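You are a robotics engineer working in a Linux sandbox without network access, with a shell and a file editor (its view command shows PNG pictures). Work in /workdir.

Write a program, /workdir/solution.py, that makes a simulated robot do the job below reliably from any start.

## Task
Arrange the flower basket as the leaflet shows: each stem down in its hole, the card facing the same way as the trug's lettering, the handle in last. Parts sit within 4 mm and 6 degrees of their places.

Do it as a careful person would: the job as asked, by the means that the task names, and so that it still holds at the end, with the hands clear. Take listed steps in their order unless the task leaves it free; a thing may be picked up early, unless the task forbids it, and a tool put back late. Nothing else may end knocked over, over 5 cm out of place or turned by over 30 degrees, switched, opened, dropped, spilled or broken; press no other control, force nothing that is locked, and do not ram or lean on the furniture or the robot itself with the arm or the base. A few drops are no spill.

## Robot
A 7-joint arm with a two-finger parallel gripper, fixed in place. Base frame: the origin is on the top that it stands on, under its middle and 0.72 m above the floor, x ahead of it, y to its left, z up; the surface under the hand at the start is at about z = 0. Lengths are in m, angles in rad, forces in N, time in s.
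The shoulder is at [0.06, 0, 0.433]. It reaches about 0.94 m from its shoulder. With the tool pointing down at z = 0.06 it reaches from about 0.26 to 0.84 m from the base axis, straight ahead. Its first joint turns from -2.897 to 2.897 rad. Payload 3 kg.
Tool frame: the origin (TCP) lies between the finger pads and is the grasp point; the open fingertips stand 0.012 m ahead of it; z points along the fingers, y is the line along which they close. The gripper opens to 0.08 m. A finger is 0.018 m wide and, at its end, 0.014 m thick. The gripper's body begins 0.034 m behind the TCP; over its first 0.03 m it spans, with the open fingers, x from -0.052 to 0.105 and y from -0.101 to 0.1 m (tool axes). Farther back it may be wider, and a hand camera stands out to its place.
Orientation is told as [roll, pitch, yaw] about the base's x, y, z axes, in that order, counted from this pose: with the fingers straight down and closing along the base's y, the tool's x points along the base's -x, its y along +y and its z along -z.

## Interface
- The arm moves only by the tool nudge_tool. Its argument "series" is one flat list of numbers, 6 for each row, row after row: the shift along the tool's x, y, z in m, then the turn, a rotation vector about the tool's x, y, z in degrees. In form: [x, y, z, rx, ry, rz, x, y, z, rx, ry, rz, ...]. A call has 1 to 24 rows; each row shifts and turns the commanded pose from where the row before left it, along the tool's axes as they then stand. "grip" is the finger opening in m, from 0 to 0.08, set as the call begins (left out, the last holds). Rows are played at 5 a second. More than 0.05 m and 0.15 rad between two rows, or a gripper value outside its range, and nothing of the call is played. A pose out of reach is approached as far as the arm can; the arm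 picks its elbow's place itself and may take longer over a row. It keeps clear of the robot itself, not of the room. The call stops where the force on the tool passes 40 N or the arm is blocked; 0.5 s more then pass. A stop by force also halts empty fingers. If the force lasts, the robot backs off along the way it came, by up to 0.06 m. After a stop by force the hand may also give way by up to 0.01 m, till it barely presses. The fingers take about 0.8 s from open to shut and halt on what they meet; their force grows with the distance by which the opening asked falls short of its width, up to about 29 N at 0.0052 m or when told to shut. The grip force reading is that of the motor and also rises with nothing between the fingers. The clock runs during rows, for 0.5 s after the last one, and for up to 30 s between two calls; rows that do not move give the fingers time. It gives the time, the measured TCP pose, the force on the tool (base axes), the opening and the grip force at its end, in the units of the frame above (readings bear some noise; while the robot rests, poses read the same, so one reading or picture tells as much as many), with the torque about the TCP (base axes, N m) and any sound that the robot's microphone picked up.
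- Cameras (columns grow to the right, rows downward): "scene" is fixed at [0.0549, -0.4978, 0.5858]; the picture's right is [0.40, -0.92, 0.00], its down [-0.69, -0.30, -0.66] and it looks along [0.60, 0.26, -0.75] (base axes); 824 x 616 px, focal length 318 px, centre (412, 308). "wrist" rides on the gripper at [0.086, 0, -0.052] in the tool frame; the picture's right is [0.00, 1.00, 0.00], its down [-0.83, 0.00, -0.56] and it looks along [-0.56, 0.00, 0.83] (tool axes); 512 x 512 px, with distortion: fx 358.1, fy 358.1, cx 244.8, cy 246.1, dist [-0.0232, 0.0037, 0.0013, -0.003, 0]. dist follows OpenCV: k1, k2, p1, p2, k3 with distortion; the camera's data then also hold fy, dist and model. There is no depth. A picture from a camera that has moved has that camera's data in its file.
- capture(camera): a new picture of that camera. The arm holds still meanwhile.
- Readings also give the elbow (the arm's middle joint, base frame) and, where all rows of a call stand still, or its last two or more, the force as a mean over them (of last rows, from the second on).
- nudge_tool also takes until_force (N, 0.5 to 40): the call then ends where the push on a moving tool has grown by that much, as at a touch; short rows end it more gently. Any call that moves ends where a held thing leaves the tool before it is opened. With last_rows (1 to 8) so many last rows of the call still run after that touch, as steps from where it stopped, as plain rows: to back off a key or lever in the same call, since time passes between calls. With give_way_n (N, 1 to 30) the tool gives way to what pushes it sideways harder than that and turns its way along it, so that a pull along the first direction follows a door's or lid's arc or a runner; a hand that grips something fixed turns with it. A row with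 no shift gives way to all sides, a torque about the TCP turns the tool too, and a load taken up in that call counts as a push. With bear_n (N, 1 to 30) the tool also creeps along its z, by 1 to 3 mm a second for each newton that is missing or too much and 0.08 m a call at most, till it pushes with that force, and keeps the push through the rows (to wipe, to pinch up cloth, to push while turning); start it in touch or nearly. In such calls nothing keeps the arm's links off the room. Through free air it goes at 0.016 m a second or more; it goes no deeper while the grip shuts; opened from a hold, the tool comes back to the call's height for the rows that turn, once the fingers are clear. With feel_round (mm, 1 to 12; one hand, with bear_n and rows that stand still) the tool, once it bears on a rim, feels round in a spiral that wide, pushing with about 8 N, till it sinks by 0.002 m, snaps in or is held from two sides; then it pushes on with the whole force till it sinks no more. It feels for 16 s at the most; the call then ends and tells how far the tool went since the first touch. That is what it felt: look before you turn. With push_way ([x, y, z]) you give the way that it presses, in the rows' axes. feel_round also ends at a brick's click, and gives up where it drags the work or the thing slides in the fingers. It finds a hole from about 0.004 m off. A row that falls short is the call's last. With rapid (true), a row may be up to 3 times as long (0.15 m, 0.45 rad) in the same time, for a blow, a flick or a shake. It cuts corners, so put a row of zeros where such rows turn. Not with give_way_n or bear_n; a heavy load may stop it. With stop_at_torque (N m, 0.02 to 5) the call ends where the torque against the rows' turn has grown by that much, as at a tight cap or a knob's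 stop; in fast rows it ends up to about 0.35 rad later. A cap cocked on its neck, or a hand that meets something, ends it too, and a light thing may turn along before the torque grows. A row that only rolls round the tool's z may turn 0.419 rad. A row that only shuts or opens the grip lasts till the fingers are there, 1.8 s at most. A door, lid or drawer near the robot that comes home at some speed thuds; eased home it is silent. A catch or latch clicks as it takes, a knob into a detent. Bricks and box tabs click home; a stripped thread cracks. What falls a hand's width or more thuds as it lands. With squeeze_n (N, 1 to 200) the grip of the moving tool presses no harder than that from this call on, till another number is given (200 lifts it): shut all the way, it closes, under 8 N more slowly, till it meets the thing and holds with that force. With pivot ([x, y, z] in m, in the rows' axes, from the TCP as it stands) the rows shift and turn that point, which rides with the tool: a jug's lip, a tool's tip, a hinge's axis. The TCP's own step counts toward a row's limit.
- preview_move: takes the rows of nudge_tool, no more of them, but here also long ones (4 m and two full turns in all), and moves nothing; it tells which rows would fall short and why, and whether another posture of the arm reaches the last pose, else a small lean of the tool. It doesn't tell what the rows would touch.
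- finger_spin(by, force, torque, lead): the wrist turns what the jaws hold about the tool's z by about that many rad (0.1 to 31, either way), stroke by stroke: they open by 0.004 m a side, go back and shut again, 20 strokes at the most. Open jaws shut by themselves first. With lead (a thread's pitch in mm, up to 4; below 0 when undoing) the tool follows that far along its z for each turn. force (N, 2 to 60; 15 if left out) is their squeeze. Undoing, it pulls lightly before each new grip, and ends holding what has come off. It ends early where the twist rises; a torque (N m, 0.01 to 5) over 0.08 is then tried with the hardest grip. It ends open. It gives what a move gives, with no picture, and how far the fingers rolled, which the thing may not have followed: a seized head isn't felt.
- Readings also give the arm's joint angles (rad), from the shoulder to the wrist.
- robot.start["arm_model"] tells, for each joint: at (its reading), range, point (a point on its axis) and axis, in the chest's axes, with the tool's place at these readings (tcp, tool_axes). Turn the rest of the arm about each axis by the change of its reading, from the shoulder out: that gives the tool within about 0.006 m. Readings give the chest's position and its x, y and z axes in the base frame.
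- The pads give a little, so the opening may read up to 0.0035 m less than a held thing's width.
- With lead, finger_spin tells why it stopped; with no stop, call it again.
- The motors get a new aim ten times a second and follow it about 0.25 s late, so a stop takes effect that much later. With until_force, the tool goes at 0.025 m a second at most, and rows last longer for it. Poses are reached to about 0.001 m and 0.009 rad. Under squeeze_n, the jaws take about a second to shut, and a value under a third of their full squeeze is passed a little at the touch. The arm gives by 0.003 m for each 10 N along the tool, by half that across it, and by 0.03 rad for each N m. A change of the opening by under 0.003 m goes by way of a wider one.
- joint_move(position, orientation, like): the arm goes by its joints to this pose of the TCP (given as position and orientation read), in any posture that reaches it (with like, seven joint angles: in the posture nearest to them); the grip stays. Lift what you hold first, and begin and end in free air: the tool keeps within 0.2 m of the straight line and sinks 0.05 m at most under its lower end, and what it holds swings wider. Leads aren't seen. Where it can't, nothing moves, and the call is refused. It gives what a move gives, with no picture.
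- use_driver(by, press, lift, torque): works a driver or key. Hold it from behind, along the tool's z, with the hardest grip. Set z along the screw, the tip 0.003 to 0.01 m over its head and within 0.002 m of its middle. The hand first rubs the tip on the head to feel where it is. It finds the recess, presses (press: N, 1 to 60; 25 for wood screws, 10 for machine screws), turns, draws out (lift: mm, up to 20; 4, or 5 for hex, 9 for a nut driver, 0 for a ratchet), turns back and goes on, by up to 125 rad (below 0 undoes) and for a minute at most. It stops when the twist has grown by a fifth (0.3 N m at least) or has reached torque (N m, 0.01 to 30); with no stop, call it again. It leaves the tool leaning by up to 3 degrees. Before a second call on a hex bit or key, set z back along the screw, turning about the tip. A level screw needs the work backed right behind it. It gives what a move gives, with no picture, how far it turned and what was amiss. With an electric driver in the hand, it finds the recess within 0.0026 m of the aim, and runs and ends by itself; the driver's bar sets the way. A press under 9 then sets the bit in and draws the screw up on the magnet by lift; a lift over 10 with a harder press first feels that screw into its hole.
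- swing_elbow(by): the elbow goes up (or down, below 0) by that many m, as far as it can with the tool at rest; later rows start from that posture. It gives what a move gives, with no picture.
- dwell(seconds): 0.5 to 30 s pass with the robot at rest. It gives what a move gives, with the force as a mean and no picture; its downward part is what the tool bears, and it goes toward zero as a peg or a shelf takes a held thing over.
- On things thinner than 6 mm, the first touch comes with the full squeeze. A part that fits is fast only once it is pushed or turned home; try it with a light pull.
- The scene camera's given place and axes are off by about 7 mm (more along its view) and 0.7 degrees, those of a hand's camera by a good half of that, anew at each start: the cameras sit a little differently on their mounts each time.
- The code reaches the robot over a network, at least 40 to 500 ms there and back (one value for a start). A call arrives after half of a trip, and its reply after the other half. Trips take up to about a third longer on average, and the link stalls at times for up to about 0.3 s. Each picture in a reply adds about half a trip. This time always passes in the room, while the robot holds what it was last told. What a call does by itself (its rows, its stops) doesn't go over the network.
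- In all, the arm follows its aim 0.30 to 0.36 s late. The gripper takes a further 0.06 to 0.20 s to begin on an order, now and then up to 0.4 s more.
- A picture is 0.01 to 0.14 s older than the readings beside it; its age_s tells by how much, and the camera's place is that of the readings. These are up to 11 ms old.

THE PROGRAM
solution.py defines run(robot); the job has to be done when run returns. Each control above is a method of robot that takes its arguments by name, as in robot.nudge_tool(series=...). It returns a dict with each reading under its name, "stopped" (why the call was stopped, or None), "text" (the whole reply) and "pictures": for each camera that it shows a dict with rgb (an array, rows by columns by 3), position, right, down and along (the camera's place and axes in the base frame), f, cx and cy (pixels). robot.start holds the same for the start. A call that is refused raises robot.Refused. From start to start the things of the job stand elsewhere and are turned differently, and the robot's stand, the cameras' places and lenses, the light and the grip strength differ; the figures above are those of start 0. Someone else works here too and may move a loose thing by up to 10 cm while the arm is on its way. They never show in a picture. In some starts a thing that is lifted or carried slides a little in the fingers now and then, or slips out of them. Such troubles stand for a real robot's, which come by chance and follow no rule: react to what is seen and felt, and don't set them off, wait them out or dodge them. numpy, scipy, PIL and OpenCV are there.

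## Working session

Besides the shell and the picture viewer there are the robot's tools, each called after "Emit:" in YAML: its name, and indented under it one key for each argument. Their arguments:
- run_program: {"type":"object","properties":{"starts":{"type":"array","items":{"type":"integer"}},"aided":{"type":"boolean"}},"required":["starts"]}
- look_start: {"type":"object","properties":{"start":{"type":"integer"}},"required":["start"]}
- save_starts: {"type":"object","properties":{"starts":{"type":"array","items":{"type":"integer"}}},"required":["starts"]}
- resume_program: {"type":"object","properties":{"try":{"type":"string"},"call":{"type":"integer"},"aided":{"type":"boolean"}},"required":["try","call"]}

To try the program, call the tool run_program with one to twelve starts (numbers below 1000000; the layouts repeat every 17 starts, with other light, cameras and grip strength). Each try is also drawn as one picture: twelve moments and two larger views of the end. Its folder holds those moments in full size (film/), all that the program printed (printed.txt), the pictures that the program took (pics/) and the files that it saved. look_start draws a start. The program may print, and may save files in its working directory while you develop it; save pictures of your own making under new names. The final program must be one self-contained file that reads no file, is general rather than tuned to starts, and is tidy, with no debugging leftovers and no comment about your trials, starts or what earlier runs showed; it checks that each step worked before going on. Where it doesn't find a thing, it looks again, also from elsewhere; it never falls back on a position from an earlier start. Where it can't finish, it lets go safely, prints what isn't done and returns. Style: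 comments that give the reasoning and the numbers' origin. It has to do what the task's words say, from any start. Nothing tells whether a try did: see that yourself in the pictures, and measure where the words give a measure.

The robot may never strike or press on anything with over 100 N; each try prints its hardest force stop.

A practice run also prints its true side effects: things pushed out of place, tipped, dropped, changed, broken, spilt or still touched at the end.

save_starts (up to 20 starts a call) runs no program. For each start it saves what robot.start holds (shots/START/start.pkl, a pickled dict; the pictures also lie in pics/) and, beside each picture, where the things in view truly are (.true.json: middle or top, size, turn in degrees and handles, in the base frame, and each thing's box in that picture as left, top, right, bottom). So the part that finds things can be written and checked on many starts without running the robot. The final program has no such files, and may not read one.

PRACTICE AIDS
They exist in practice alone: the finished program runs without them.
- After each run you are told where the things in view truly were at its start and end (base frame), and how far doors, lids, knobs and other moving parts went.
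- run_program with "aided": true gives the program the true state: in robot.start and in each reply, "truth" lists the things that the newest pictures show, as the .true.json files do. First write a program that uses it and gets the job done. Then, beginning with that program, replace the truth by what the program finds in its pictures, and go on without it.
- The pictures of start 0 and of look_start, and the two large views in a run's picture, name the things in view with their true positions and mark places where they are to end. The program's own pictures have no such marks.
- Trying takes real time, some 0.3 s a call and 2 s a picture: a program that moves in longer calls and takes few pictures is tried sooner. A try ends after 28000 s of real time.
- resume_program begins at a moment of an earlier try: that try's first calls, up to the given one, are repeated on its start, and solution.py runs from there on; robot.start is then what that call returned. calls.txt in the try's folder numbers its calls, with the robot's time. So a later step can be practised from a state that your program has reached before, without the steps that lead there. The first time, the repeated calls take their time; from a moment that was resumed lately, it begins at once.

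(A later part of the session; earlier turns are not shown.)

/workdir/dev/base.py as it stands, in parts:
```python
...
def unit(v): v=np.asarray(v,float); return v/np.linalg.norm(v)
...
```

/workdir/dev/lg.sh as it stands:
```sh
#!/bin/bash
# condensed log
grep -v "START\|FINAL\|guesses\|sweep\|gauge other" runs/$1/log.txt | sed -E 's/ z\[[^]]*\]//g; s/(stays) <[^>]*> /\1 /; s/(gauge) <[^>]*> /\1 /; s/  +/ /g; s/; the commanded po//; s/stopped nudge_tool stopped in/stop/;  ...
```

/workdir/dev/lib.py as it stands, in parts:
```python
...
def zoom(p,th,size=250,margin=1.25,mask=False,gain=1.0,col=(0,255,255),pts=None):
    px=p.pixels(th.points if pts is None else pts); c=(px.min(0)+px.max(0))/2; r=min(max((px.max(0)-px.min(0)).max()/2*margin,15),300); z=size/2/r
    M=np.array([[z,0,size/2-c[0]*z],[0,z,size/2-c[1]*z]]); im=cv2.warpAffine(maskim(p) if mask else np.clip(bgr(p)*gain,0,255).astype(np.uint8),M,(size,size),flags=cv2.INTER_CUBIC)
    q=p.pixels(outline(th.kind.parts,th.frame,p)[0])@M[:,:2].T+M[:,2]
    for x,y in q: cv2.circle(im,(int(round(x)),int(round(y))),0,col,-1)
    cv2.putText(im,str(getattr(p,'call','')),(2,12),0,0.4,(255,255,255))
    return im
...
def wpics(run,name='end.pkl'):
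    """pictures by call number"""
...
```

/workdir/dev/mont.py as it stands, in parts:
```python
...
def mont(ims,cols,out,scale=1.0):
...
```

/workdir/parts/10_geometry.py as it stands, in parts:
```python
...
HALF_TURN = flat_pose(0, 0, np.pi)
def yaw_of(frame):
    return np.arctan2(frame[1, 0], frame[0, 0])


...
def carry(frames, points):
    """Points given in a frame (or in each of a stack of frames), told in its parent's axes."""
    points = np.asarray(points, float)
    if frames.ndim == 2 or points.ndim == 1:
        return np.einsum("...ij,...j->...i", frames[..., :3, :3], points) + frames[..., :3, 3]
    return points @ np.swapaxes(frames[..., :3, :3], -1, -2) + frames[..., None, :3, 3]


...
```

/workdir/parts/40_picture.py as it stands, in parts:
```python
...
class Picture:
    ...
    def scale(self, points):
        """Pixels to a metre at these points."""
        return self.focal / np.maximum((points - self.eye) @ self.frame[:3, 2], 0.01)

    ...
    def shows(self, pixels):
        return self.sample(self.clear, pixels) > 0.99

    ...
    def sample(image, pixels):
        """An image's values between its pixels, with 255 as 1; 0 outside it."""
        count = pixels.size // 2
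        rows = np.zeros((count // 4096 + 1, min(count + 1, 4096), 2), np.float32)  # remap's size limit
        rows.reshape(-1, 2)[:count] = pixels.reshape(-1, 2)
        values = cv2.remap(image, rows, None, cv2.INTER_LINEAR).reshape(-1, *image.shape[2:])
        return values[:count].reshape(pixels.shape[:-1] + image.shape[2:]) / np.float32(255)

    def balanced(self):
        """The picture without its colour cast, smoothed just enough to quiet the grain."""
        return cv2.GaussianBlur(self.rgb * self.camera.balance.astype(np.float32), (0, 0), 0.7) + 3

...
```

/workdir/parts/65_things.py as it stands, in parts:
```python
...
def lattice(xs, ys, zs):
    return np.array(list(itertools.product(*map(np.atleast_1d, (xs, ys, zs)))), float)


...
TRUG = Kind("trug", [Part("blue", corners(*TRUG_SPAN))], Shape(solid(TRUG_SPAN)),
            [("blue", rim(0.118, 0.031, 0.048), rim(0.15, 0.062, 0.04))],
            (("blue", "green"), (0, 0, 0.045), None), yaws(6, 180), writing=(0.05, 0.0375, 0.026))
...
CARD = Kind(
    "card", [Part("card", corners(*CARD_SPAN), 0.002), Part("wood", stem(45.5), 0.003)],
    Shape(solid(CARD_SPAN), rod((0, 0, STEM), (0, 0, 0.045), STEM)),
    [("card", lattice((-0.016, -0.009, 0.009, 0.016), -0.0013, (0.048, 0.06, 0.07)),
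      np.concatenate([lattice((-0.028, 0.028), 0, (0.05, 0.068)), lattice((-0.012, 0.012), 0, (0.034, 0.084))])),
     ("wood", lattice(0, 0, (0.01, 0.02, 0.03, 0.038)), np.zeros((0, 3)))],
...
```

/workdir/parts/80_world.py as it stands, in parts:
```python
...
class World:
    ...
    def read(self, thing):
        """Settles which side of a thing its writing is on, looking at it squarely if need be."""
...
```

Emit:
run_program:
  starts: [51,52,53,54,57,60,61,66]
  aided: true

```text
start 51: the program ran to its end; ended at 347 s after 174 calls; force stops 0; side effects: none; picture: runs/024_start51/film.png
truly, at the start (base frame, m): blue wooden trug middle [0.238, -0.425, 0.025], turned 6.0 degrees; green foam brick middle [0.205, -0.728, 0.037], turned -72.0 degrees; red chenille rose middle [0.465, -0.087, 0.01], turned -11.0 degrees; red chenille rose middle [0.356, -0.046, 0.023], turned 171.0 degrees; pink chenille rose middle [0.152, -0.256, 0.009], turned -171.0 degrees; pink chenille rose middle [0.431, -0.47, 0.015], turned -39.0 degrees; white chenille daisy middle [0.218, -0.119, 0.02], turned -5.0 degrees; white chenille daisy middle [0.415, -0.268, 0.012], turned -25.0 degrees; chenille lavender sprig middle [0.383, -0.094, 0.081], turned -90.0 degrees; chenille lavender sprig middle [0.382, -0.195, 0.081], turned -90.0 degrees; chenille sunflower middle [0.401, 0.038, 0.015], turned -99.0 degrees; greeting card pick middle [0.279, -0.703, 0.045], turned -72.0 degrees; cane handle middle [0.324, -0.688, 0.109], turned -72.0 degrees
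truly, at the end (base frame, m): blue wooden trug middle [0.238, -0.425, 0.025], turned 6.0 degrees; green foam brick middle [0.239, -0.424, 0.041], turned 6.0 degrees; red chenille rose middle [0.465, -0.087, 0.01], turned -11.0 degrees; red chenille rose middle [0.356, -0.046, 0.023], turned 171.0 degrees; pink chenille rose middle [0.152, -0.256, 0.009], turned -171.0 degrees; pink chenille rose middle [0.431, -0.47, 0.015], turned -39.0 degrees; white chenille daisy middle [0.218, -0.119, 0.02], turned -5.0 degrees; white chenille daisy middle [0.415, -0.268, 0.012], turned -25.0 degrees; chenille lavender sprig middle [0.383, -0.094, 0.081], turned -90.0 degrees; chenille lavender sprig middle [0.382, -0.195, 0.081], turned -90.0 degrees; chenille sunflower middle [0.401, 0.038, 0.015], turned -99.0 degrees; greeting card pick middle [0.241, -0.441, 0.079], turned 4.0 degrees; cane handle middle [0.324, -0.688, 0.109], turned -72.0 degrees; basket leaflet middle [0.568, -0.34, 0.133], turned -90.0 degrees; handle board middle [0.258, -0.71, 0.018], turned -72.0 degrees
EXC Trouble('exp end')
undone 10 cpu 30 calls 174

start 52: the program ran to its end; ended at 249 s after 135 calls; force stops 0; side effects: none; picture: runs/024_start52/film.png
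truly, at the start (base frame, m): blue wooden trug middle [0.363, 0.003, 0.025], turned -51.0 degrees; green foam brick middle [0.619, -0.2, 0.037], turned 107.0 degrees; red chenille rose middle [0.196, 0.021, 0.015], turned -34.0 degrees; red chenille rose middle [0.317, 0.316, 0.01], turned 13.0 degrees; pink chenille rose middle [0.301, -0.043, 0.015], turned 89.0 degrees; pink chenille rose middle [0.206, 0.442, 0.015], turned -111.0 degrees; white chenille daisy middle [0.39, 0.206, 0.012], turned -170.0 degrees; white chenille daisy middle [0.203, 0.114, 0.016], turned -50.0 degrees; chenille lavender sprig middle [0.196, 0.346, 0.081], turned -45.0 degrees; chenille lavender sprig middle [0.266, 0.273, 0.081], turned -45.0 degrees; chenille sunflower middle [0.124, 0.398, 0.019], turned -156.0 degrees; greeting card pick middle [0.688, -0.155, 0.045], turned -74.0 degrees; cane handle middle [0.733, -0.142, 0.109], turned -74.0 degrees; handle board middle [0.666, -0.162, 0.018], turned -74.0 degrees
truly, at the end (base frame, m): blue wooden trug middle [0.363, 0.003, 0.025], turned -51.0 degrees; green foam brick middle [0.363, 0.003, 0.041], turned 130.0 degrees; red chenille rose middle [0.196, 0.021, 0.015], turned -34.0 degrees; red chenille rose middle [0.317, 0.316, 0.01], turned 13.0 degrees; pink chenille rose middle [0.301, -0.043, 0.015], turned 89.0 degrees; pink chenille rose middle [0.206, 0.442, 0.015], turned -111.0 degrees; white chenille daisy middle [0.39, 0.206, 0.012], turned -170.0 degrees; white chenille daisy middle [0.203, 0.114, 0.016], turned -50.0 degrees; chenille lavender sprig middle [0.196, 0.346, 0.081], turned -45.0 degrees; chenille lavender sprig middle [0.266, 0.273, 0.081], turned -45.0 degrees; chenille sunflower middle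 [0.124, 0.398, 0.019], turned -156.0 degrees; greeting card pick middle [0.349, -0.008, 0.079], turned -51.0 degrees; cane handle middle [0.734, -0.142, 0.109], turned -74.0 degrees; basket leaflet middle [0.5, 0.302, 0.133], turned -45.0 degrees; handle board middle [0.666, -0.162, 0.018], turned -74.0 degrees; flower board middle [0.179, 0.257, 0.017], turned -45.0 degrees
EXC Trouble('exp end')
undone 10 cpu 33 calls 135

start 53: the program ran to its end; ended at 351 s after 160 calls; force stops 0; side effects: none; picture: runs/024_start53/film.png
truly, at the start (base frame, m): blue wooden trug middle [0.33, 0.143, 0.025], turned -87.0 degrees; green foam brick middle [0.263, -0.148, 0.037], turned -94.0 degrees; red chenille rose middle [0.431, 0.48, 0.015], turned 149.0 degrees; red chenille rose middle [0.43, 0.172, 0.015], turned -49.0 degrees; pink chenille rose middle [0.315, 0.683, 0.036], turned 37.0 degrees; pink chenille rose middle [0.437, 0.382, 0.015], turned -174.0 degrees; white chenille daisy middle [0.283, 0.648, 0.011], turned 178.0 degrees; white chenille daisy middle [0.193, 0.16, 0.012], turned 171.0 degrees; chenille lavender sprig middle [0.379, 0.499, 0.081], turned -92.0 degrees; chenille lavender sprig middle [0.374, 0.398, 0.081], turned -92.0 degrees; chenille sunflower middle [0.398, 0.566, 0.019], turned 123.0 degrees; greeting card pick middle [0.341, -0.154, 0.045], turned -94.0 degrees; cane handle middle [0.388, -0.157, 0.109], turned -94.0 degrees; basket leaflet middle [0.568, 0.26, 0.133], turned -90.0 degrees; flower board middle [0.302, 0.45, 0.017], turned -92.0 degrees
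truly, at the end (base frame, m): blue wooden trug middle [0.33, 0.142, 0.025], turned -87.0 degrees; green foam brick middle [0.329, 0.144, 0.041], turned -87.0 degrees; red chenille rose middle [0.431, 0.48, 0.015], turned 149.0 degrees; red chenille rose middle [0.43, 0.172, 0.015], turned -49.0 degrees; pink chenille rose middle [0.315, 0.683, 0.036], turned 37.0 degrees; pink chenille rose middle [0.437, 0.382, 0.015], turned -174.0 degrees; white chenille daisy middle [0.283, 0.648, 0.011], turned 178.0 degrees; white chenille daisy middle [0.193, 0.16, 0.012], turned 171.0 degrees; chenille lavender sprig middle [0.379, 0.499, 0.081], turned -92.0 degrees; chenille lavender sprig middle [0.374, 0.398, 0.081], turned -92.0 degrees; chenille sunflower middle [0.398, 0.566, 0.019], turned 123.0 degrees; greeting card pick middle [0.311, 0.143, 0.079], turned -88.0 degrees; cane handle middle [0.388, -0.157, 0.109], turned -94.0 degrees; basket leaflet middle [0.568, 0.26, 0.133], turned -90.0 degrees; flower board middle [0.302, 0.45, 0.017], turned -92.0 degrees
EXC Trouble('exp end')
undone 10 cpu 45 calls 160

start 54: the program ran to its end; ended at 297 s after 150 calls; force stops 0; side effects: none; picture: runs/024_start54/film.png
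truly, at the start (base frame, m): blue wooden trug middle [0.225, 0.383, 0.025], turned 1.0 degrees; green foam brick middle [0.281, -0.063, 0.037], turned 115.0 degrees; red chenille rose middle [0.254, 0.49, 0.015], turned 53.0 degrees; red chenille rose middle [0.141, 0.818, 0.015], turned 175.0 degrees; pink chenille rose middle [0.394, 0.478, 0.015], turned 128.0 degrees; pink chenille rose middle [0.194, 0.711, 0.023], turned 66.0 degrees; white chenille daisy middle [0.168, 0.474, 0.012], turned -136.0 degrees; white chenille daisy middle [0.175, 0.292, 0.017], turned 15.0 degrees; chenille lavender sprig middle [0.388, 0.707, 0.081], turned -91.0 degrees; chenille lavender sprig middle [0.384, 0.606, 0.081], turned -91.0 degrees; chenille sunflower middle [0.205, 0.573, 0.019], turned -25.0 degrees; greeting card pick middle [0.329, 0.019, 0.045], turned -71.0 degrees; cane handle middle [0.373, 0.034, 0.109], turned -71.0 degrees; basket leaflet middle [0.556, 0.41, 0.133], turned -87.0 degrees
truly, at the end (base frame, m): blue wooden trug middle [0.225, 0.383, 0.025], turned 1.0 degrees; green foam brick middle [0.226, 0.381, 0.041], turned 1.0 degrees; red chenille rose middle [0.254, 0.49, 0.015], turned 53.0 degrees; red chenille rose middle [0.141, 0.818, 0.015], turned 175.0 degrees; pink chenille rose middle [0.394, 0.478, 0.015], turned 128.0 degrees; pink chenille rose middle [0.194, 0.711, 0.023], turned 66.0 degrees; white chenille daisy middle [0.168, 0.474, 0.012], turned -136.0 degrees; white chenille daisy middle [0.175, 0.292, 0.017], turned 15.0 degrees; chenille lavender sprig middle [0.388, 0.707, 0.081], turned -91.0 degrees; chenille lavender sprig middle [0.384, 0.606, 0.081], turned -91.0 degrees; chenille sunflower middle [0.205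, 0.573, 0.019], turned -25.0 degrees; greeting card pick middle [0.227, 0.364, 0.079], turned 3.0 degrees; cane handle middle [0.373, 0.034, 0.109], turned -71.0 degrees; flower board middle [0.312, 0.658, 0.017], turned -91.0 degrees; basket leaflet middle [0.556, 0.41, 0.133], turned -87.0 degrees
EXC Trouble('exp end')
undone 10 cpu 29 calls 150

start 57: the program ran to its end; ended at 280 s after 145 calls; force stops 0; side effects: none; picture: runs/024_start57/film.png
truly, at the start (base frame, m): blue wooden trug middle [0.388, -0.034, 0.025], turned -139.0 degrees; green foam brick middle [0.462, -0.111, 0.029], turned 54.0 degrees; red chenille rose middle [0.484, 0.255, 0.015], turned -25.0 degrees; red chenille rose middle [0.542, 0.317, 0.015], turned -85.0 degrees; pink chenille rose middle [0.458, 0.155, 0.023], turned 53.0 degrees; pink chenille rose middle [0.341, 0.057, 0.015], turned 45.0 degrees; white chenille daisy middle [0.713, 0.35, 0.012], turned -122.0 degrees; white chenille daisy middle [0.758, 0.288, 0.016], turned 103.0 degrees; chenille lavender sprig middle [0.727, 0.152, 0.081], turned -137.0 degrees; chenille lavender sprig middle [0.651, 0.085, 0.081], turned -137.0 degrees; chenille sunflower middle [0.556, 0.029, 0.015], turned 86.0 degrees; greeting card pick middle [0.121, -0.236, 0.045], turned -136.0 degrees; cane handle middle [0.154, -0.27, 0.109], turned -136.0 degrees; basket leaflet middle [0.674, -0.13, 0.133], turned -136.0 degrees; flower board middle [0.639, 0.173, 0.017], turned -137.0 degrees
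truly, at the end (base frame, m): blue wooden trug middle [0.388, -0.034, 0.025], turned -139.0 degrees; green foam brick middle [0.389, -0.035, 0.041], turned 41.0 degrees; red chenille rose middle [0.484, 0.255, 0.015], turned -25.0 degrees; red chenille rose middle [0.542, 0.317, 0.015], turned -85.0 degrees; pink chenille rose middle [0.458, 0.155, 0.023], turned 53.0 degrees; pink chenille rose middle [0.341, 0.057, 0.015], turned 45.0 degrees; white chenille daisy middle [0.713, 0.35, 0.012], turned -122.0 degrees; white chenille daisy middle [0.758, 0.288, 0.016], turned 103.0 degrees; chenille lavender sprig middle [0.727, 0.152, 0.081], turned -137.0 degrees; chenille lavender sprig middle [0.651, 0.085, 0.081], turned -137.0 degrees; chenille sunflower middle [0.556, 0.029, 0.015], turned 86.0 degrees; greeting card pick middle [0.377, -0.022, 0.079], turned -141.0 degrees; cane handle middle [0.155, -0.269, 0.109], turned -135.0 degrees; basket leaflet middle [0.674, -0.13, 0.133], turned -136.0 degrees
EXC Trouble('exp end')
undone 10 cpu 25 calls 145

start 60: the program ran to its end; ended at 728 s after 321 calls; force stops 0; side effects: none; picture: runs/024_start60/film.png
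truly, at the start (base frame, m): blue wooden trug middle [0.373, 0.046, 0.025], turned -132.0 degrees; green foam brick middle [0.139, -0.245, 0.037], turned 33.0 degrees; red chenille rose middle [0.576, 0.115, 0.023], turned -169.0 degrees; red chenille rose middle [0.33, 0.238, 0.015], turned 178.0 degrees; pink chenille rose middle [0.769, 0.32, 0.023], turned -112.0 degrees; pink chenille rose middle [0.508, 0.268, 0.044], turned 39.0 degrees; white chenille daisy middle [0.781, 0.179, 0.012], turned 34.0 degrees; white chenille daisy middle [0.523, 0.389, 0.016], turned -135.0 degrees; chenille lavender sprig middle [0.699, 0.252, 0.081], turned -134.0 degrees; chenille lavender sprig middle [0.628, 0.181, 0.081], turned -134.0 degrees; chenille sunflower middle [0.345, 0.309, 0.015], turned 125.0 degrees; greeting card pick middle [0.214, -0.275, 0.045], turned -147.0 degrees; cane handle middle [0.239, -0.315, 0.109], turned -147.0 degrees; handle board middle [0.201, -0.256, 0.018], turned -147.0 degrees; basket leaflet middle [0.612, -0.114, 0.133], turned -135.0 degrees
truly, at the end (base frame, m): blue wooden trug middle [0.373, 0.046, 0.025], turned -132.0 degrees; green foam brick middle [0.372, 0.047, 0.041], turned -132.0 degrees; red chenille rose middle [0.58, 0.116, 0.023], turned -169.0 degrees; red chenille rose middle [0.33, 0.238, 0.015], turned 178.0 degrees; pink chenille rose middle [0.767, 0.316, 0.023], turned -112.0 degrees; pink chenille rose middle [0.508, 0.268, 0.044], turned 39.0 degrees; white chenille daisy middle [0.781, 0.179, 0.012], turned 34.0 degrees; white chenille daisy middle [0.523, 0.389, 0.016], turned -135.0 degrees; chenille lavender sprig middle [0.699, 0.252, 0.081], turned -134.0 degrees; chenille lavender sprig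 middle [0.628, 0.181, 0.081], turned -134.0 degrees; chenille sunflower middle [0.345, 0.309, 0.015], turned 125.0 degrees; greeting card pick middle [0.362, 0.058, 0.079], turned 47.0 degrees; cane handle middle [0.241, -0.318, 0.109], turned -147.0 degrees; basket leaflet middle [0.612, -0.114, 0.133], turned -135.0 degrees; flower board middle [0.61, 0.268, 0.017], turned -134.0 degrees
Trying again: the fingers did not get the brick.
Trying again: the fingers did not get the brick.
Trying again: the fingers did not get the brick.
Trying again: the fingers did not get the brick.
Trying again: the fingers did not get the brick.
Trying again: the fingers did not get the brick.
Trying again: the fingers did not get the brick.
EXC Trouble('exp end')
undone 10 cpu 90 calls 321

start 61: the program ran to its end; ended at 330 s after 165 calls; force stops 0; side effects: none; picture: runs/024_start61/film.png
truly, at the start (base frame, m): blue wooden trug middle [0.502, 0.269, 0.025], turned -103.0 degrees; green foam brick middle [0.778, 0.284, 0.037], turned -12.0 degrees; red chenille rose middle [0.285, 0.424, 0.023], turned -1.0 degrees; red chenille rose middle [0.264, 0.371, 0.023], turned 27.0 degrees; pink chenille rose middle [0.386, 0.177, 0.015], turned 99.0 degrees; pink chenille rose middle [0.335, 0.389, 0.015], turned -146.0 degrees; white chenille daisy middle [0.267, 0.183, 0.012], turned 119.0 degrees; white chenille daisy middle [0.025, 0.27, 0.016], turned -86.0 degrees; chenille lavender sprig middle [0.094, 0.383, 0.081], turned 0.0 degrees; chenille lavender sprig middle [0.195, 0.381, 0.081], turned 0.0 degrees; chenille sunflower middle [-0.026, 0.339, 0.019], turned -151.0 degrees; greeting card pick middle [0.777, 0.376, 0.045], turned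 13.0 degrees; cane handle middle [0.766, 0.421, 0.109], turned 13.0 degrees
truly, at the end (base frame, m): blue wooden trug middle [0.502, 0.269, 0.025], turned -103.0 degrees; green foam brick middle [0.503, 0.269, 0.041], turned -103.0 degrees; red chenille rose middle [0.285, 0.424, 0.023], turned -1.0 degrees; red chenille rose middle [0.264, 0.371, 0.023], turned 27.0 degrees; pink chenille rose middle [0.386, 0.177, 0.015], turned 99.0 degrees; pink chenille rose middle [0.335, 0.389, 0.015], turned -146.0 degrees; white chenille daisy middle [0.267, 0.183, 0.012], turned 119.0 degrees; white chenille daisy middle [0.025, 0.27, 0.016], turned -86.0 degrees; chenille lavender sprig middle [0.094, 0.383, 0.081], turned 0.0 degrees; chenille lavender sprig middle [0.195, 0.381, 0.081], turned 0.0 degrees; chenille sunflower middle [-0.026, 0.339, 0.019], turned -151.0 degrees; greeting card pick middle [0.486, 0.273, 0.079], turned -103.0 degrees; cane handle middle [0.768, 0.421, 0.109], turned 13.0 degrees; basket leaflet middle [0.34, 0.568, 0.133], turned 0.0 degrees; flower board middle [0.145, 0.308, 0.017], turned 0.0 degrees
EXC Trouble('exp end')
undone 10 cpu 21 calls 165

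start 66: the program ran to its end; ended at 379 s after 182 calls; force stops 0; side effects: none; picture: runs/024_start66/film.png
truly, at the start (base frame, m): blue wooden trug middle [0.308, 0.36, 0.025], turned -90.0 degrees; green foam brick middle [0.27, 0.028, 0.037], turned 105.0 degrees; red chenille rose middle [0.171, 0.515, 0.015], turned 95.0 degrees; red chenille rose middle [0.218, 0.721, 0.028], turned 9.0 degrees; pink chenille rose middle [0.38, 0.424, 0.015], turned -19.0 degrees; pink chenille rose middle [0.47, 0.703, 0.01], turned -11.0 degrees; white chenille daisy middle [0.158, 0.622, 0.011], turned 29.0 degrees; white chenille daisy middle [0.235, 0.219, 0.012], turned 179.0 degrees; chenille lavender sprig middle [0.383, 0.706, 0.081], turned -90.0 degrees; chenille lavender sprig middle [0.381, 0.605, 0.081], turned -90.0 degrees; chenille sunflower middle [0.268, 0.75, 0.019], turned -172.0 degrees; greeting card pick middle [0.385, 0.043, 0.045], turned -82.0 degrees; cane handle middle [0.432, 0.049, 0.109], turned -82.0 degrees
truly, at the end (base frame, m): blue wooden trug middle [0.308, 0.36, 0.025], turned -90.0 degrees; green foam brick middle [0.308, 0.359, 0.041], turned -90.0 degrees; red chenille rose middle [0.171, 0.515, 0.015], turned 95.0 degrees; red chenille rose middle [0.218, 0.721, 0.028], turned 9.0 degrees; pink chenille rose middle [0.38, 0.424, 0.015], turned -19.0 degrees; pink chenille rose middle [0.47, 0.703, 0.01], turned -11.0 degrees; white chenille daisy middle [0.158, 0.622, 0.011], turned 29.0 degrees; white chenille daisy middle [0.235, 0.219, 0.012], turned 179.0 degrees; chenille lavender sprig middle [0.383, 0.706, 0.081], turned -90.0 degrees; chenille lavender sprig middle [0.381, 0.605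, 0.081], turned -90.0 degrees; chenille sunflower middle [0.268, 0.75, 0.019], turned -172.0 degrees; greeting card pick middle [0.29, 0.359, 0.079], turned -89.0 degrees; cane handle middle [0.432, 0.05, 0.109], turned -82.0 degrees; flower board middle [0.308, 0.655, 0.017], turned -90.0 degrees; basket leaflet middle [0.542, 0.434, 0.133], turned -92.0 degrees
EXC Trouble('exp end')
undone 10 cpu 34 calls 182
```

```bash
cd /workdir; grep "START" runs/024_start60/log.txt | cut -c1-150 | head -8; dev/lg.sh 024_start60 190 | grep -v "POSTURE\|follow\|big <\|settle\|stays\|present" | head -60; cat parts/72_search.py | sed -n '/^def tell_front/,$p'
```

```text
[84|157|17] START <trug [0.373 0.046 0.025] z[-0.  0.  1.] err[0.1 0.2 0. ] dtilt0 dyaw0.1>
[84|157|17] START <flower board [0.61  0.268 0.017] z[ 0. -0.  1.] err[-0.3 -0.  -0. ] dtilt0 dyaw-0.0>
[84|157|17] START <handle board [ 0.201 -0.255  0.018] z[0. 0. 1.] err[-0.4  0.8 -0. ] dtilt0 dyaw-0.0>
[84|157|17] START <leaflet [ 0.62  -0.121  0.133] z[-0. -0.  1.] err[ 8.2 -7.3  0. ] dtilt0 dyaw0.3>
[84|157|17] START <handle [ 0.239 -0.314  0.109] z[ 0. -0.  1.] err[-0.1  0.6  0.1] dtilt0 dyaw-0.1>
[84|157|17] START <card [ 0.213 -0.274  0.045] z[-0.  0.  1.] err[-0.9  0.5 -0. ] dtilt-2 dyaw-179.6>
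[84|157|17] START <brick [ 0.139 -0.245  0.037] z[-0. -0.  1.] err[-0.2  0.4  0. ] dtilt0 dyaw-0.4>
[84|157|17] START <sunflower [0.345 0.309 0.015] z[0.81 0.56 0.19] err[-0.2  0.4  0.3] dtilt-0>
[4|9|1] went [2, 'S', 0] True [0.361 0.134 0.058 1.941 0.188 1.37 0.454]
[8|19|2] went [2, 'S', 2] True [-0.353 -0.466 -0.34 2.566 -0.072 1.501 0.634]
[11|25|2] went [0, 'S', 0] True [ 0.021 0.079 -0.044 2.62 0.072 0.602 -2.634]
[14|31|3] went [0, 'S', 1] True [ 0.356 0.068 -0.003 2.548 -0.356 1.068 -0.311]
[15|31|3] rows [ 0.4006 0.005 0.0077 2.6507 -0.1638 0.9306 0.8225]
[16|34|3] went [1] True [ 0.393 0.005 0.016 2.651 -0.164 0.929 0.824]
[18|36|3] rows [ 0.2543 0.1358 -0.116 2.4741 0.2599 0.9795 1.2461]
[19|38|3] went [1] True [ 0.248 0.134 -0.108 2.475 0.253 0.976 1.253]
[21|40|3] rows [ 0.0025 0.0305 -0.3027 2.6622 0.3997 0.9979 -0.6184]
[22|43|3] went [1] True [-0.003 0.03 -0.297 2.663 0.405 0.997 -0.621]
[23|43|3] calibrated <trug [0.373 0.046 0.025] err[0.1 0.2 0. ] dtilt0 dyaw-179.9> 0.988 [ 0.0014 -0.0041 0.0029] [ 0.0043 0.0046 -0.0001]
[27|56|4] went [2, 'S', 2] True [-1.114 0.028 -0.113 2.473 0.271 0.82 -3.178]
[28|56|4] rows [-1.0309 -0.1822 0.1762 2.7248 -0.5466 0.5966 -2.4903]
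[29|59|4] went [1] True [-1.098 -0.185 0.244 2.726 -0.527 0.592 -2.503]
[30|59|5] rows [-1.2106 0.1036 -0.062 2.5216 0.3005 0.7077 -3.2676]
[31|62|5] went [1] True [-1.194 0.101 -0.08 2.522 0.305 0.71 -3.271]
[33|63|5] rows [-1.3198 -0.0477 0.1044 2.7486 0.1985 0.8205 -0.2669]
[35|72|5] went [11] True [-1.304 -0.047 0.086 2.745 0.197 0.824 -0.267]
[37|74|6] rows [-1.3438 -0.0483 0.1289 2.7491 0.2003 0.8206 -0.2681]
[38|76|6] went [1] True [-1.33 -0.052 0.112 2.751 0.199 0.826 -0.271]
[40|78|6] rows [-1.2288 0.0006 0.7805 2.7027 -0.3829 0.9742 1.2612]
[41|81|6] went [1] True [-1.255 -0.002 0.808 2.704 -0.384 0.972 1.264]
[43|82|7] rows [-0.0783 1.0364 0.817 1.1667 -0.3702 1.105 1.744 ]
[45|89|7] went [6] True [-0.08 1.035 0.819 1.168 -0.368 1.108 1.745]
[46|89|7] rows [-0.4433 1.0202 1.0256 1.4565 -0.5586 1.153 0.574 ]
[47|92|7] went [1] True [-0.447 1.025 1.033 1.454 -0.564 1.161 0.576]
[50|97|8] went [0, 'S', 'S', 0] True [ 0.66 -0.033 0.106 2.574 0.152 0.653 0.695]
[52|100|8] went [0, 'S', 0] True [0.031 0.471 0.007 1.751 0.073 1.265 0.106]
[53|100|8] rows [ 0.2685 0.8258 -0.0799 1.2111 0.0705 1.5552 1.0095]
[54|102|8] went [1] True [ 0.271 0.827 -0.08 1.21 0.068 1.557 1.011]
[58|114|9] went [2, 'S', 1] True [-1.134 -0.017 -0.096 2.602 -0.044 1.15 -0.035]
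[62|120|10] went [1, 'S', 'S', 0] True [ 0.04 0.267 0.546 2.328 -0.061 0.948 -0.869]
[65|126|11] went [0, 'S', 0] True [ 0.29 0.949 0.155 1.196 -0.571 0.902 -2.911]
[66|126|12] rows [ 0.4855 0.5098 0.1917 2.1218 -0.6844 0.292 -2.2938]
[67|130|12] went [1] True [ 0.494 0.508 0.187 2.121 -0.675 0.3 -2.295]
[70|135|12] went [0, 'S', 0] True [ 0.82 0.253 -0.108 2.349 -0.377 0.51 -0.325]
[71|135|13] rows [ 0.4594 0.4304 -0.2761 2.1246 0.2868 0.9047 0.0727]
[72|140|13] went [1] True [ 0.473 0.429 -0.288 2.131 0.29 0.901 0.072]
[74|142|13] rows [ 0.86 -0.0177 -0.0595 2.6346 0.0183 0.8684 0.4021]
[75|144|13] went [1] True [ 0.827 -0.016 -0.026 2.634 0.016 0.867 0.403]
[76|144|15] rows [ 0.5851 0.2415 -0.112 2.4018 0.1259 0.5815 -0.5607]
[77|148|15] went [1] True [ 0.564 0.243 -0.093 2.402 0.113 0.583 -0.55 ]
[79|150|16] rows [-0.0289 0.5825 0.1984 1.9044 0.5139 0.6062 -1.9331]
[80|153|16] went [1] True [-0.007 0.579 0.173 1.906 0.543 0.613 -1.951]
[82|154|16] rows [ 0.2019 0.3135 -0.0386 2.2862 0.4743 0.5313 -1.1585]
[83|157|16] went [1] True [ 0.187 0.312 -0.024 2.288 0.473 0.525 -1.159]
[84|157|18] PLAN brick in the trug inf None None
[84|157|20] LAY ANEW <brick [ 0.139 -0.245 0.037] err[-0.2 0.4 0. ] dtilt0 dyaw-0.4> 12/w54/z46/o80R 1.34
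[88|176|24] went [0, 'S', 4] True [-0.119 0.552 -0.592 2.817 2.169 0.122 -0.258]
[90|179|24] stop row 10: touch [0.2, 0.6, 2.1]
[90|179|24] reached <brick [ 0.139 -0.245 0.037] err[ 0.3 -0.3 -0. ] dtilt0 dyaw-0.5> [ -0.8 -14.6 -26.3] [0.2 0.6 2.1]
[90|179|24] no grip 0.0801
[92|181|24] MISHAP the fingers did not get the brick
[93|184|24] rows [ 0.7153 0.5152 -1.9581 2.5975 0.6767 1.3541 0.4992]
[97|195|24] went [1, 'S', 'S', 1] True [-0.742 -0.241 -0.503 2.644 0.171 1.121 0.946]
[98|195|24] rows [-0.6642 -0.1549 -0.616 2.5518 -0.219 1.2576 -0.5598]
[99|199|24] went [1] True [-0.661 -0.157 -0.618 2.55 -0.218 1.262 -0.559]
[102|204|25] went [0, 'S', 1] True [-1.251 0.105 -0.061 2.573 -0.145 0.728 -2.531]
[103|204|27] PLAN brick in the trug inf None None
[103|204|29] LAY ANEW <brick [ 0.139 -0.245 0.037] err[-0.3 -0.2 0. ] dtilt0 dyaw-0.4> 12/w54/z46/o80R 1.6
def tell_front(thing, pictures):
    """Turns a thing's frame so that its writing is on the -y side; tells whether the pictures
    settle that. From one 2 mm to the next along a line of writing the shade changes by 7 % or
    more, on a blank side by under 3 %."""
    (half, depth, height), votes = thing.kind.writing, []
    line = lattice(np.arange(-half, half, 0.002), -depth, height + np.linspace(-0.004, 0.004, 5))
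    for sign, frame in ((1, thing.frame), (-1, thing.frame @ HALF_TURN)):
        points = carry(frame, line)
        for picture in pictures:
            pixels = picture.pixels(points)
            facing = -frame[:3, 1] @ unit(picture.eye - points[0]) * picture.scale(points[0])
            if facing > 550 and picture.shows(pixels).all():
                shade = np.log(picture.sample(picture.balanced(), pixels).sum(1)).reshape(-1, 5)
                change = np.median(np.abs(np.diff(shade, axis=0)).max(1))
                votes.append(sign * np.clip((change - 0.045) / 0.03, -0.5, 1))
    if sum(votes) < 0:
        thing.frame = thing.frame @ HALF_TURN
    return abs(sum(votes)) > 0.4
```

```bash
cd /workdir; export OMP_NUM_THREADS=1; cat > tmp/f1.py <<'EOF'
exec(open('dev/lib.py').read())
ims=[]
for run in sys.argv[1:]:
    P,W=wpics(run,'world.pkl'); th=[t for t in W['things'] if t.kind is CARD][0]
    (half, depth, height)=CARD.writing
    line = lattice(np.arange(-half, half, 0.002), -depth, height + np.linspace(-0.004, 0.004, 5))
    for sign, frame in ((1, th.frame), (-1, th.frame @ HALF_TURN)):
        points = carry(frame, line)
        for c,picture in P.items():
            pixels = picture.pixels(points)
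            facing = -frame[:3, 1] @ unit(picture.eye - points[0]) * picture.scale(points[0])
            if facing > 550 and picture.shows(pixels).all():
                shade = np.log(picture.sample(picture.balanced(), pixels).sum(1)).reshape(-1, 5)
                change = np.median(np.abs(np.diff(shade, axis=0)).max(1))
                print(run,sign,c,round(facing),round(change,3))
                ims.append(zoom(picture,th,200,margin=1.0))
cv2.imwrite('tmp/v1.png',mont(ims,5) )
EOF
cat dev/mont.py; python3 -W ignore tmp/f1.py 024_start60;  dev/lg.sh 024_start60 190 | grep  "LAY\|PLAN\|reached\|stop \|felt\|gauge \|REFU" | tail -n +4 | head -50
```

```text
import cv2,numpy as np,sys
def mont(ims,cols,out,scale=1.0):
    ims=[cv2.imread(i) if isinstance(i,str) else i for i in ims]
    if scale!=1: ims=[cv2.resize(i,None,fx=scale,fy=scale,interpolation=cv2.INTER_AREA if scale<1 else cv2.INTER_CUBIC) for i in ims]
    h=max(i.shape[0] for i in ims); w=max(i.shape[1] for i in ims)
    rows=(len(ims)+cols-1)//cols
    M=np.zeros((rows*h,cols*w,3),np.uint8)
    for k,i in enumerate(ims):
        if i.ndim==2: i=cv2.cvtColor(i,cv2.COLOR_GRAY2BGR)
        M[k//cols*h:k//cols*h+i.shape[0],k%cols*w:k%cols*w+i.shape[1]]=i
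    cv2.imwrite(out,M)
if __name__=='__main__':
    mont(sys.argv[4:],int(sys.argv[2]),sys.argv[1],float(sys.argv[3]))
024_start60 1 28 682 0.028
024_start60 1 32 771 0.074
[90|179|24] reached <brick [ 0.139 -0.245 0.037] err[ 0.3 -0.3 -0. ] dtilt0 dyaw-0.5> [ -0.8 -14.6 -26.3] [0.2 0.6 2.1]
[103|204|27] PLAN brick in the trug inf None None
[103|204|29] LAY ANEW <brick [ 0.139 -0.245 0.037] err[-0.3 -0.2 0. ] dtilt0 dyaw-0.4> 12/w54/z46/o80R 1.6
[110|238|40] stop row 9: touchs [0.7, -1.5, 1.5]
[110|238|40] reached <brick [ 0.139 -0.245 0.037] err[-0.2 -0.3 -0. ] dtilt0 dyaw-0.4> [ 0.2 -14.7 -26.5] [ 0.7 -1.5 1.5]
[123|264|44] PLAN brick in the trug inf None None
[123|264|45] LAY ANEW <brick [ 0.138 -0.245 0.037] err[-0.6 -0.2 0. ] dtilt0 dyaw-0.4> -24/w54/z46/o80R 1.8
[130|285|45] reached <brick [ 0.139 -0.245 0.037] err[ 0.1 0. -0. ] dtilt0 dyaw-0.4> [0.2 0.7 0.2] [ 0.2 0. -0.1]
[141|305|47] PLAN brick in the trug inf None None
[141|305|47] LAY ANEW <brick [ 0.14 -0.247 0.037] err[-0.1 -0.3 -0. ] dtilt0 dyaw-0.0> -12/w54/z46/o80R 2.05
[147|323|48] reached <brick [ 0.14 -0.247 0.037] err[ 0.3 0.1 -0. ] dtilt0 dyaw0.0> [-1.2 0.5 0.4] [ 0. -0.2 -0.6]
[159|345|49] PLAN brick in the trug inf None None
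[159|345|50] LAY ANEW <brick [ 0.14 -0.248 0.037] err[-0.6 0.7 0. ] dtilt0 dyaw-0.5> 0/w54/z46/o80R 2.2
[165|358|50] reached <brick [ 0.141 -0.249 0.037] err[ 0.4 0.2 -0. ] dtilt0 dyaw-0.5> [0.1 0.6 0.1] [ 0.1 0.3 -0.2]
[178|383|52] PLAN brick in the trug inf None None
[178|383|59] LAY ANEW <brick [ 0.14 -0.248 0.036] err[-1.9 2.4 -1.3] dtilt6 dyaw-0.2> 17/w54/z46/o80R 2.32
[188|421|60] reached <brick [ 0.14 -0.248 0.036] err[-1.9 2.4 -1.3] dtilt6 dyaw-0.2> [ 0.9 -0.5 0.5] [-0.5 -0.2 0.5]
[205|460|63] PLAN brick in the trug inf None None
[205|460|66] LAY ANEW <brick [ 0.141 -0.249 0.037] err[-0.7 -0.5 0. ] dtilt0 dyaw-0.0> -7/w54/z46/o80R 2.13
[213|485|67] reached <brick [ 0.142 -0.249 0.037] err[-0.2 -0.5 -0. ] dtilt0 dyaw0.0> [-0.5 0.3 -0.9] [-0.5 0.8 0.5]
[225|508|69] PLAN brick in the trug inf None None
[225|508|76] LAY ANEW <brick [ 0.141 -0.249 0.036] err[-1.9 2.2 -0.9] dtilt5 dyaw-0.8> -11/w54/z46/o80R 2.44
[232|533|78] reached <brick [ 0.142 -0.249 0.036] err[-0.6 1.5 -1. ] dtilt5 dyaw-0.5> [-0.2 -0.2 -0. ] [0.4 0.1 0.3]
[244|576|82] stop row 5: touchs [1.3, 0.3, 1.7]
[251|586|83] PLAN brick in the trug 0.47 <brick [0.552 0.49 0.029] err[ 0. 0.2 -0. ] dtilt0 dyaw-0.0> 0/w54/z54/o80
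[256|596|83] reached <brick [0.552 0.49 0.029] err[ 0.5 0. -0. ] dtilt0 dyaw-0.0> [ 0.4 -0.9 -0. ] [ 0.3 0.1 -0.4]
[262|613|85] gauge rigid 1.2 0.985
[262|613|85] gauge <brick [0.404 0.078 0.157] err[ 0. 0.3 -0.4] dtilt0 dyaw0.0> [-0. 0. 2.7] [-0.3 -0.1 0.1] 0.0535
[271|628|85] felt <brick [0.373 0.046 0.041] err[-0.2 0.1 0.3] dtilt-1 dyaw-0.5> [-0.3 0.2] depth 37.7 of 0.038 [-0.3 0. 1. ] False False
[278|643|86] PLAN card in hole 3 of the front row 0.713 <card [ 0.212 -0.273 0.045] err[-2.3 2. -0.1] dtilt-0 dyaw-179.4> 9/w40/z66/o58
[285|662|88] reached <card [ 0.212 -0.273 0.045] err[-1.7 2. -0.1] dtilt-0 dyaw179.8> [-0.6 0.3 -0.1] [ 0.8 -0.3 -0.1]
[292|681|89] gauge rigid 0.777 0.56
[292|681|89] gauge <card [0.361 0.056 0.169] err[ 2.6 -1.7 -0.6] dtilt1 dyaw-179.1> [ 0.3 -0.1 1.2] [-0.3 -0.1 0.2] 0.0397
[300|692|89] stop row 10: touch [-0.1, 0.4, 0.7]
[300|692|89] felt <card [0.361 0.056 0.105] err[ 3. -2.5 -1.1] dtilt-1 dyaw-179.4> [0.5 0. ] depth 2.06 of 0.028 [-0.1 0.4 0.7] False True
[304|698|89] stop row 8: touchs [0.7, -0.3, 1.1]
[304|698|89] felt <card [0.36 0.058 0.106] err[ 2.7 -2.1 -1.1] dtilt-1 dyaw-178.9> [-1.4 0.2] depth 1.06 of 0.028 [ 0.7 -0.3 1.1] False True
[312|710|89] felt <card [0.362 0.056 0.08 ] err[ 2. -2.4 -1.5] dtilt-1 dyaw-178.9> [ 2. -0.] depth 27.5 of 0.028 [ 1.9 -1.4 0.8] False FalseTraceback (most recent call last):
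  File "/workdir/tmp/f1.py", line 17, in <module>
    cv2.imwrite('tmp/v1.png',mont(ims,5) )
                             ~~~~^^^^^^^
TypeError: mont() missing 1 required positional argument: 'out'
```

View /workdir/tmp/v1.png

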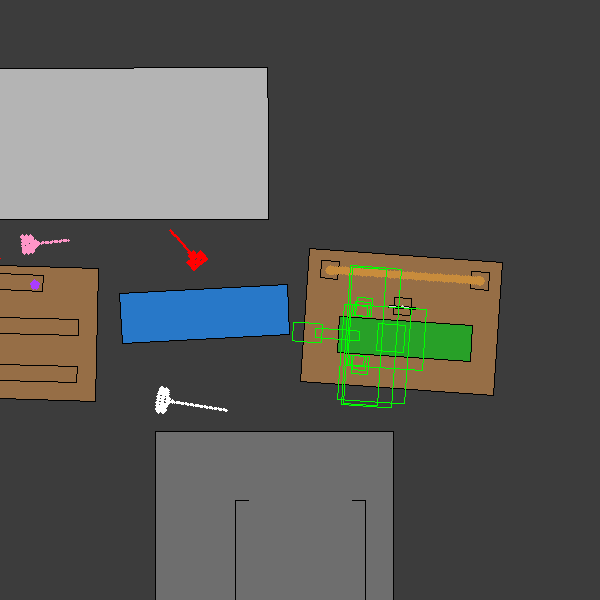

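```bash
cd /workdir; export OMP_NUM_THREADS=1; sed -i "s/^cv2.imwrite('tmp\/v1.png',mont(ims,5) )/mont(ims,5,'tmp\/v1.png')/; s/zoom(picture,th,200,margin=1.0)/zoom(picture,th,260,margin=1.2)/" tmp/f1.py; python3 -W ignore tmp/f1.py 024_start60 024_start53 024_start57 024_start61;  grep -h "no grip\|gripped" runs/024_start60/log.txt; echo; grep -h "no grip\|gripped\|LAY\|PLAN" runs/024_start53/log.txt | cut -c1-60,120-200; grep -h "PLAN brick" runs/019_start60/log.txt | head -1
```

```text
024_start60 1 28 682 0.028
024_start60 1 32 771 0.074
024_start53 1 34 659 0.079
024_start53 1 39 575 0.098
024_start53 -1 26 705 0.029
024_start53 -1 30 846 0.022
024_start53 -1 43 842 0.028
024_start57 -1 29 879 0.03
024_start57 -1 31 678 0.022
024_start57 -1 33 1000 0.027
024_start57 -1 36 694 0.027
024_start57 -1 38 911 0.028
024_start61 1 25 881 0.126
024_start61 1 29 1020 0.134
024_start61 -1 35 573 0.044
[90|179|24] no grip 0.0801
[110|238|40] no grip 0.0801
[132|289|45] no grip 0.0591
[149|326|48] no grip 0.059
[167|362|50] no grip 0.0584
[190|425|60] no grip 0.057
[215|489|67] no grip 0.0587
[234|537|78] gripped 0.0569 0.054
[257|598|83] gripped 0.0535 0.054
[286|663|88] gripped 0.0397 0.04

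[83|151|20] PLAN brick in the trug 0.913 <brick [ 0.263 -0.19.8> 0/w54/z54/o80
[91|181|23] gripped 0.0534 0.054
[119|254|34] PLAN card in hole 3 of the front row 0.866 <car -0. ] dtilt-1 dyaw-1.5> 9/w40/z66/o58
[127|276|36] gripped 0.0394 0.04
[81|181|66] PLAN brick in the trug inf None None
```

View /workdir/tmp/v1.png

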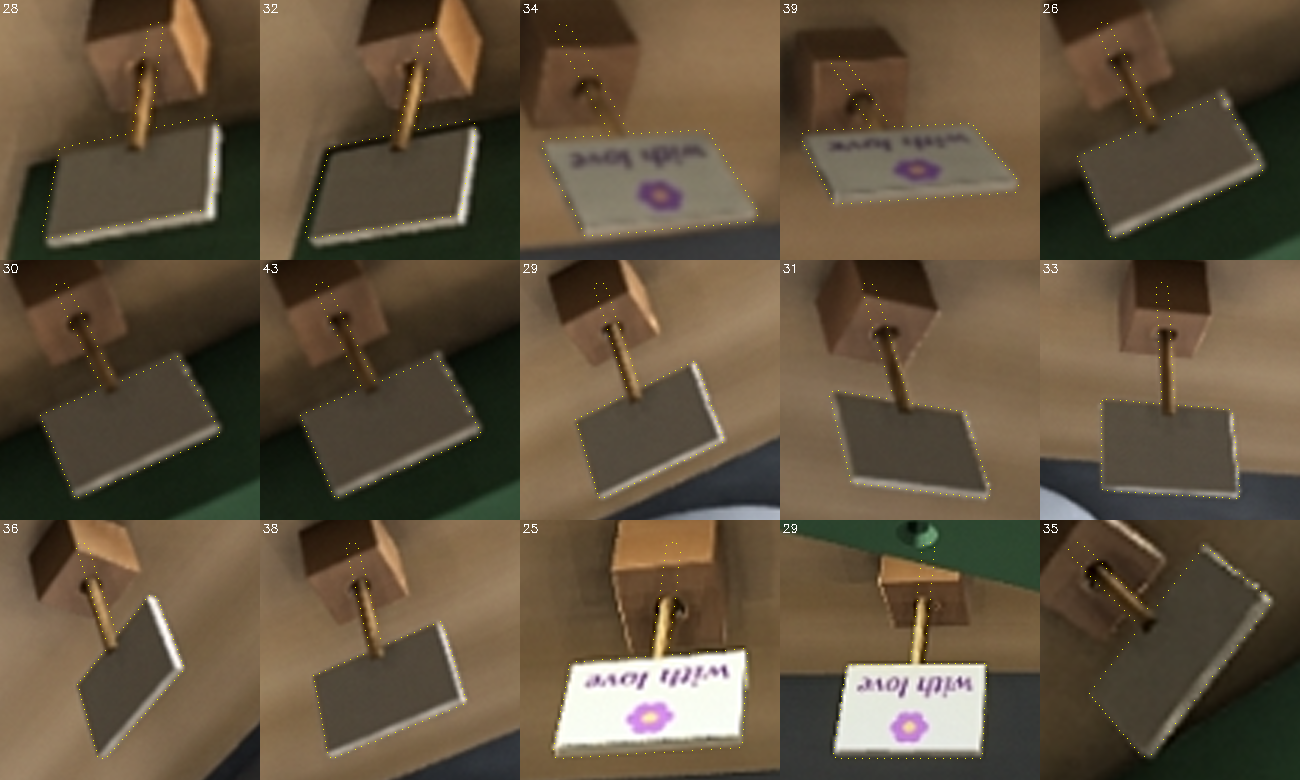

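```bash
cd /workdir; export OMP_NUM_THREADS=1; sed -n '/^class Picture/,$p' parts/40_picture.py | head -75; cat > tmp/f2.py <<'EOF'
exec(open('dev/lib.py').read())
ims=[]
for run in sorted(glob.glob('runs/'+sys.argv[1])):
  run=run[5:]; P,W=wpics(run,'world.pkl')
  for K,key in ((CARD,'card'),(TRUG,'trug')):
    th=[t for t in W['things'] if t.kind is K][0]; t=[t for t in W['truth'] if key in t['name']][0]
    ok=np.cos(yaw_of(th.frame)-np.radians(t['yaw']))>0
    (half, depth, height)=K.writing[:3]; out={1:[],-1:[]}
    line = lattice(np.arange(-half, half, 0.002), -depth, height + np.linspace(-0.004, 0.004, 5))
    for sign, frame in ((1, th.frame), (-1, th.frame @ HALF_TURN)):
        points = carry(frame, line)
        for c,picture in P.items():
            pixels = picture.pixels(points)
            facing = -frame[:3, 1] @ unit(picture.eye - points[0]) * picture.scale(points[0])
            if facing > (300 if K is CARD else 450) and picture.shows(pixels).all():
                shade = np.log(picture.sample(picture.balanced(), pixels).sum(1)).reshape(-1, 5)
                change = np.median(np.abs(np.diff(shade, axis=0)).max(1))
                if K is CARD:
                    px=picture.pixels(carry(frame,lattice(np.arange(-0.016,0.0161,0.002),-0.0013,0.065+np.linspace(-0.004,0.004,5))))
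                    tint=np.log(picture.sample(picture.rgb,px)+0.02)@(0.5,-1,0.5)
                else:
                    tint=np.log(picture.sample(picture.rgb,pixels)+0.02)@(1,0,-1)
                v=np.percentile(tint,90)-np.percentile(tint,40)
                out[sign if ok else -sign].append('%d:%.0f/%.0f'%(facing,1000*change,1000*v))
    print(run[9:],key,'FRONT',*out[1],' BACK',*out[-1])
EOF
python3 -W ignore tmp/f2.py '024*'
```

```text
class Picture:
    """A picture with its lens's distortion taken out."""

    def __init__(self, data, camera):
        self.camera, self.focal, self.masks = camera, data["f"], {}
        self.lens = np.array([[data["f"], 0, data["cx"]], [0, data.get("fy", data["f"]), data["cy"]], [0, 0, 1]])
        axes = np.column_stack([data["right"], data["down"], data["along"]])
        self.given = pose(data["position"], Rotation.from_matrix(axes).as_matrix())
        rgb = np.ascontiguousarray(data["rgb"], np.uint8)
        source = cv2.initUndistortRectifyMap(self.lens, np.array(data.get("dist", np.zeros(5)), float),
                                             None, self.lens, rgb.shape[1::-1], cv2.CV_32FC1)
        self.rgb = cv2.remap(rgb, *source, cv2.INTER_CUBIC, borderMode=cv2.BORDER_REPLICATE)
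        self.clear = np.full(rgb.shape[:2], 255, np.uint8)  # 0 where the fingers are
        if camera.balance is None:
            camera.learn_colours(self.rgb)

    @property
    def frame(self):
        return self.given @ self.camera.error

    @property
    def eye(self):
        return self.frame[:3, 3]

    def pixels(self, points):
        """Where points fall in the picture; outside it if they are behind the camera."""
        frame = self.frame
        scaled = self.lens @ frame[:3, :3].T @ (np.reshape(points, (-1, 3)) - frame[:3, 3]).T
        pixels = np.where(scaled[2] > 0.005, scaled[:2] / np.maximum(scaled[2], 0.005), -1000)
        return np.clip(pixels, -3000, 3000).T.reshape(np.shape(points)[:-1] + (2,))

    def rays(self, pixels):
        scaled = np.column_stack([pixels, np.ones(len(pixels))])
        return unit(scaled @ np.linalg.inv(self.lens).T) @ self.frame[:3, :3].T

    def scale(self, points):
        """Pixels to a metre at these points."""
        return self.focal / np.maximum((points - self.eye) @ self.frame[:3, 2], 0.01)

    def blank(self, points):
        """Leaves out the part of the picture that a convex body covers, with 4 pixels to spare."""
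        along = self.frame[:3, 2]
        ahead = points + np.maximum(0.01 - (points - self.eye) @ along, 0)[:, None] * along
        hull = cv2.convexHull(self.pixels(ahead).round().astype(np.int32))
        cv2.fillConvexPoly(self.clear, hull, 0)
        cv2.polylines(self.clear, [hull], True, 0, 8)

    def shows(self, pixels):
        return self.sample(self.clear, pixels) > 0.99

    @staticmethod
    def sample(image, pixels):
        """An image's values between its pixels, with 255 as 1; 0 outside it."""
        count = pixels.size // 2
        rows = np.zeros((count // 4096 + 1, min(count + 1, 4096), 2), np.float32)  # remap's size limit
        rows.reshape(-1, 2)[:count] = pixels.reshape(-1, 2)
        values = cv2.remap(image, rows, None, cv2.INTER_LINEAR).reshape(-1, *image.shape[2:])
        return values[:count].reshape(pixels.shape[:-1] + image.shape[2:]) / np.float32(255)

    def balanced(self):
        """The picture without its colour cast, smoothed just enough to quiet the grain."""
        return cv2.GaussianBlur(self.rgb * self.camera.balance.astype(np.float32), (0, 0), 0.7) + 3

    def mask(self, colour):
        """How well each pixel fits a colour, from 0 to 255."""
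        if not self.masks:
            rgb = self.balanced()
            hue, saturation, value = cv2.split(cv2.cvtColor(rgb, cv2.COLOR_RGB2HSV))
            fits = {name: ramp(-np.abs((hue - middle + 180) % 360 - 180), -off, 6)
                    * ramp(saturation, least, 0.1) * ramp(-saturation, -most, 0.1)
                    for name, (middle, off, least, most) in COLOURS.items()}
            # A thin stem blurs into its ground. Grey, wood and the trug's blue all have their
            # green halfway between their red and blue, so any more than that is the stem's.
            fits["green"] *= ramp(1 - (rgb[..., 0] + rgb[..., 2]) / (2 * rgb[..., 1]), 0.11, 0.1)
            # The light varies more than twofold over the table, so paper and petals are told by
51 card FRONT 839:84/176 1000:130/254 533:74/139 530:75/122  BACK 825:51/8 751:48/9
51 trug FRONT 728:38/119  BACK 752:8/17 751:9/21 548:5/16 599:6/16
52 card FRONT 409:59/263 814:145/383 996:193/409 544:106/283 547:113/276  BACK 567:28/9
52 trug FRONT  BACK 766:16/21
53 card FRONT 659:79/312 574:98/303  BACK 705:29/14 529:39/14 845:22/9 841:28/15
53 trug FRONT  BACK 719:11/30 503:18/32
54 card FRONT  BACK 841:25/7 606:22/8 868:21/9 871:22/11
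54 trug FRONT 622:128/137  BACK 730:8/22 879:9/18
57 card FRONT  BACK 879:30/13 678:22/8 999:27/8 694:27/16 911:28/13
57 trug FRONT 477:182/140  BACK 758:35/37 779:36/47
60 card FRONT 400:94/188 407:68/170 429:61/238  BACK 681:28/11 528:31/12 770:74/13
60 trug FRONT 638:191/129  BACK 704:9/18
61 card FRONT 881:126/361 1020:134/335 482:120/244 475:112/263  BACK 572:44/16
61 trug FRONT 663:272/163  BACK 735:7/126
66 card FRONT 410:81/214 419:109/189 727:178/406  BACK 534:25/8 648:37/16 623:24/14
66 trug FRONT 731:250/165  BACK 748:16/24
```

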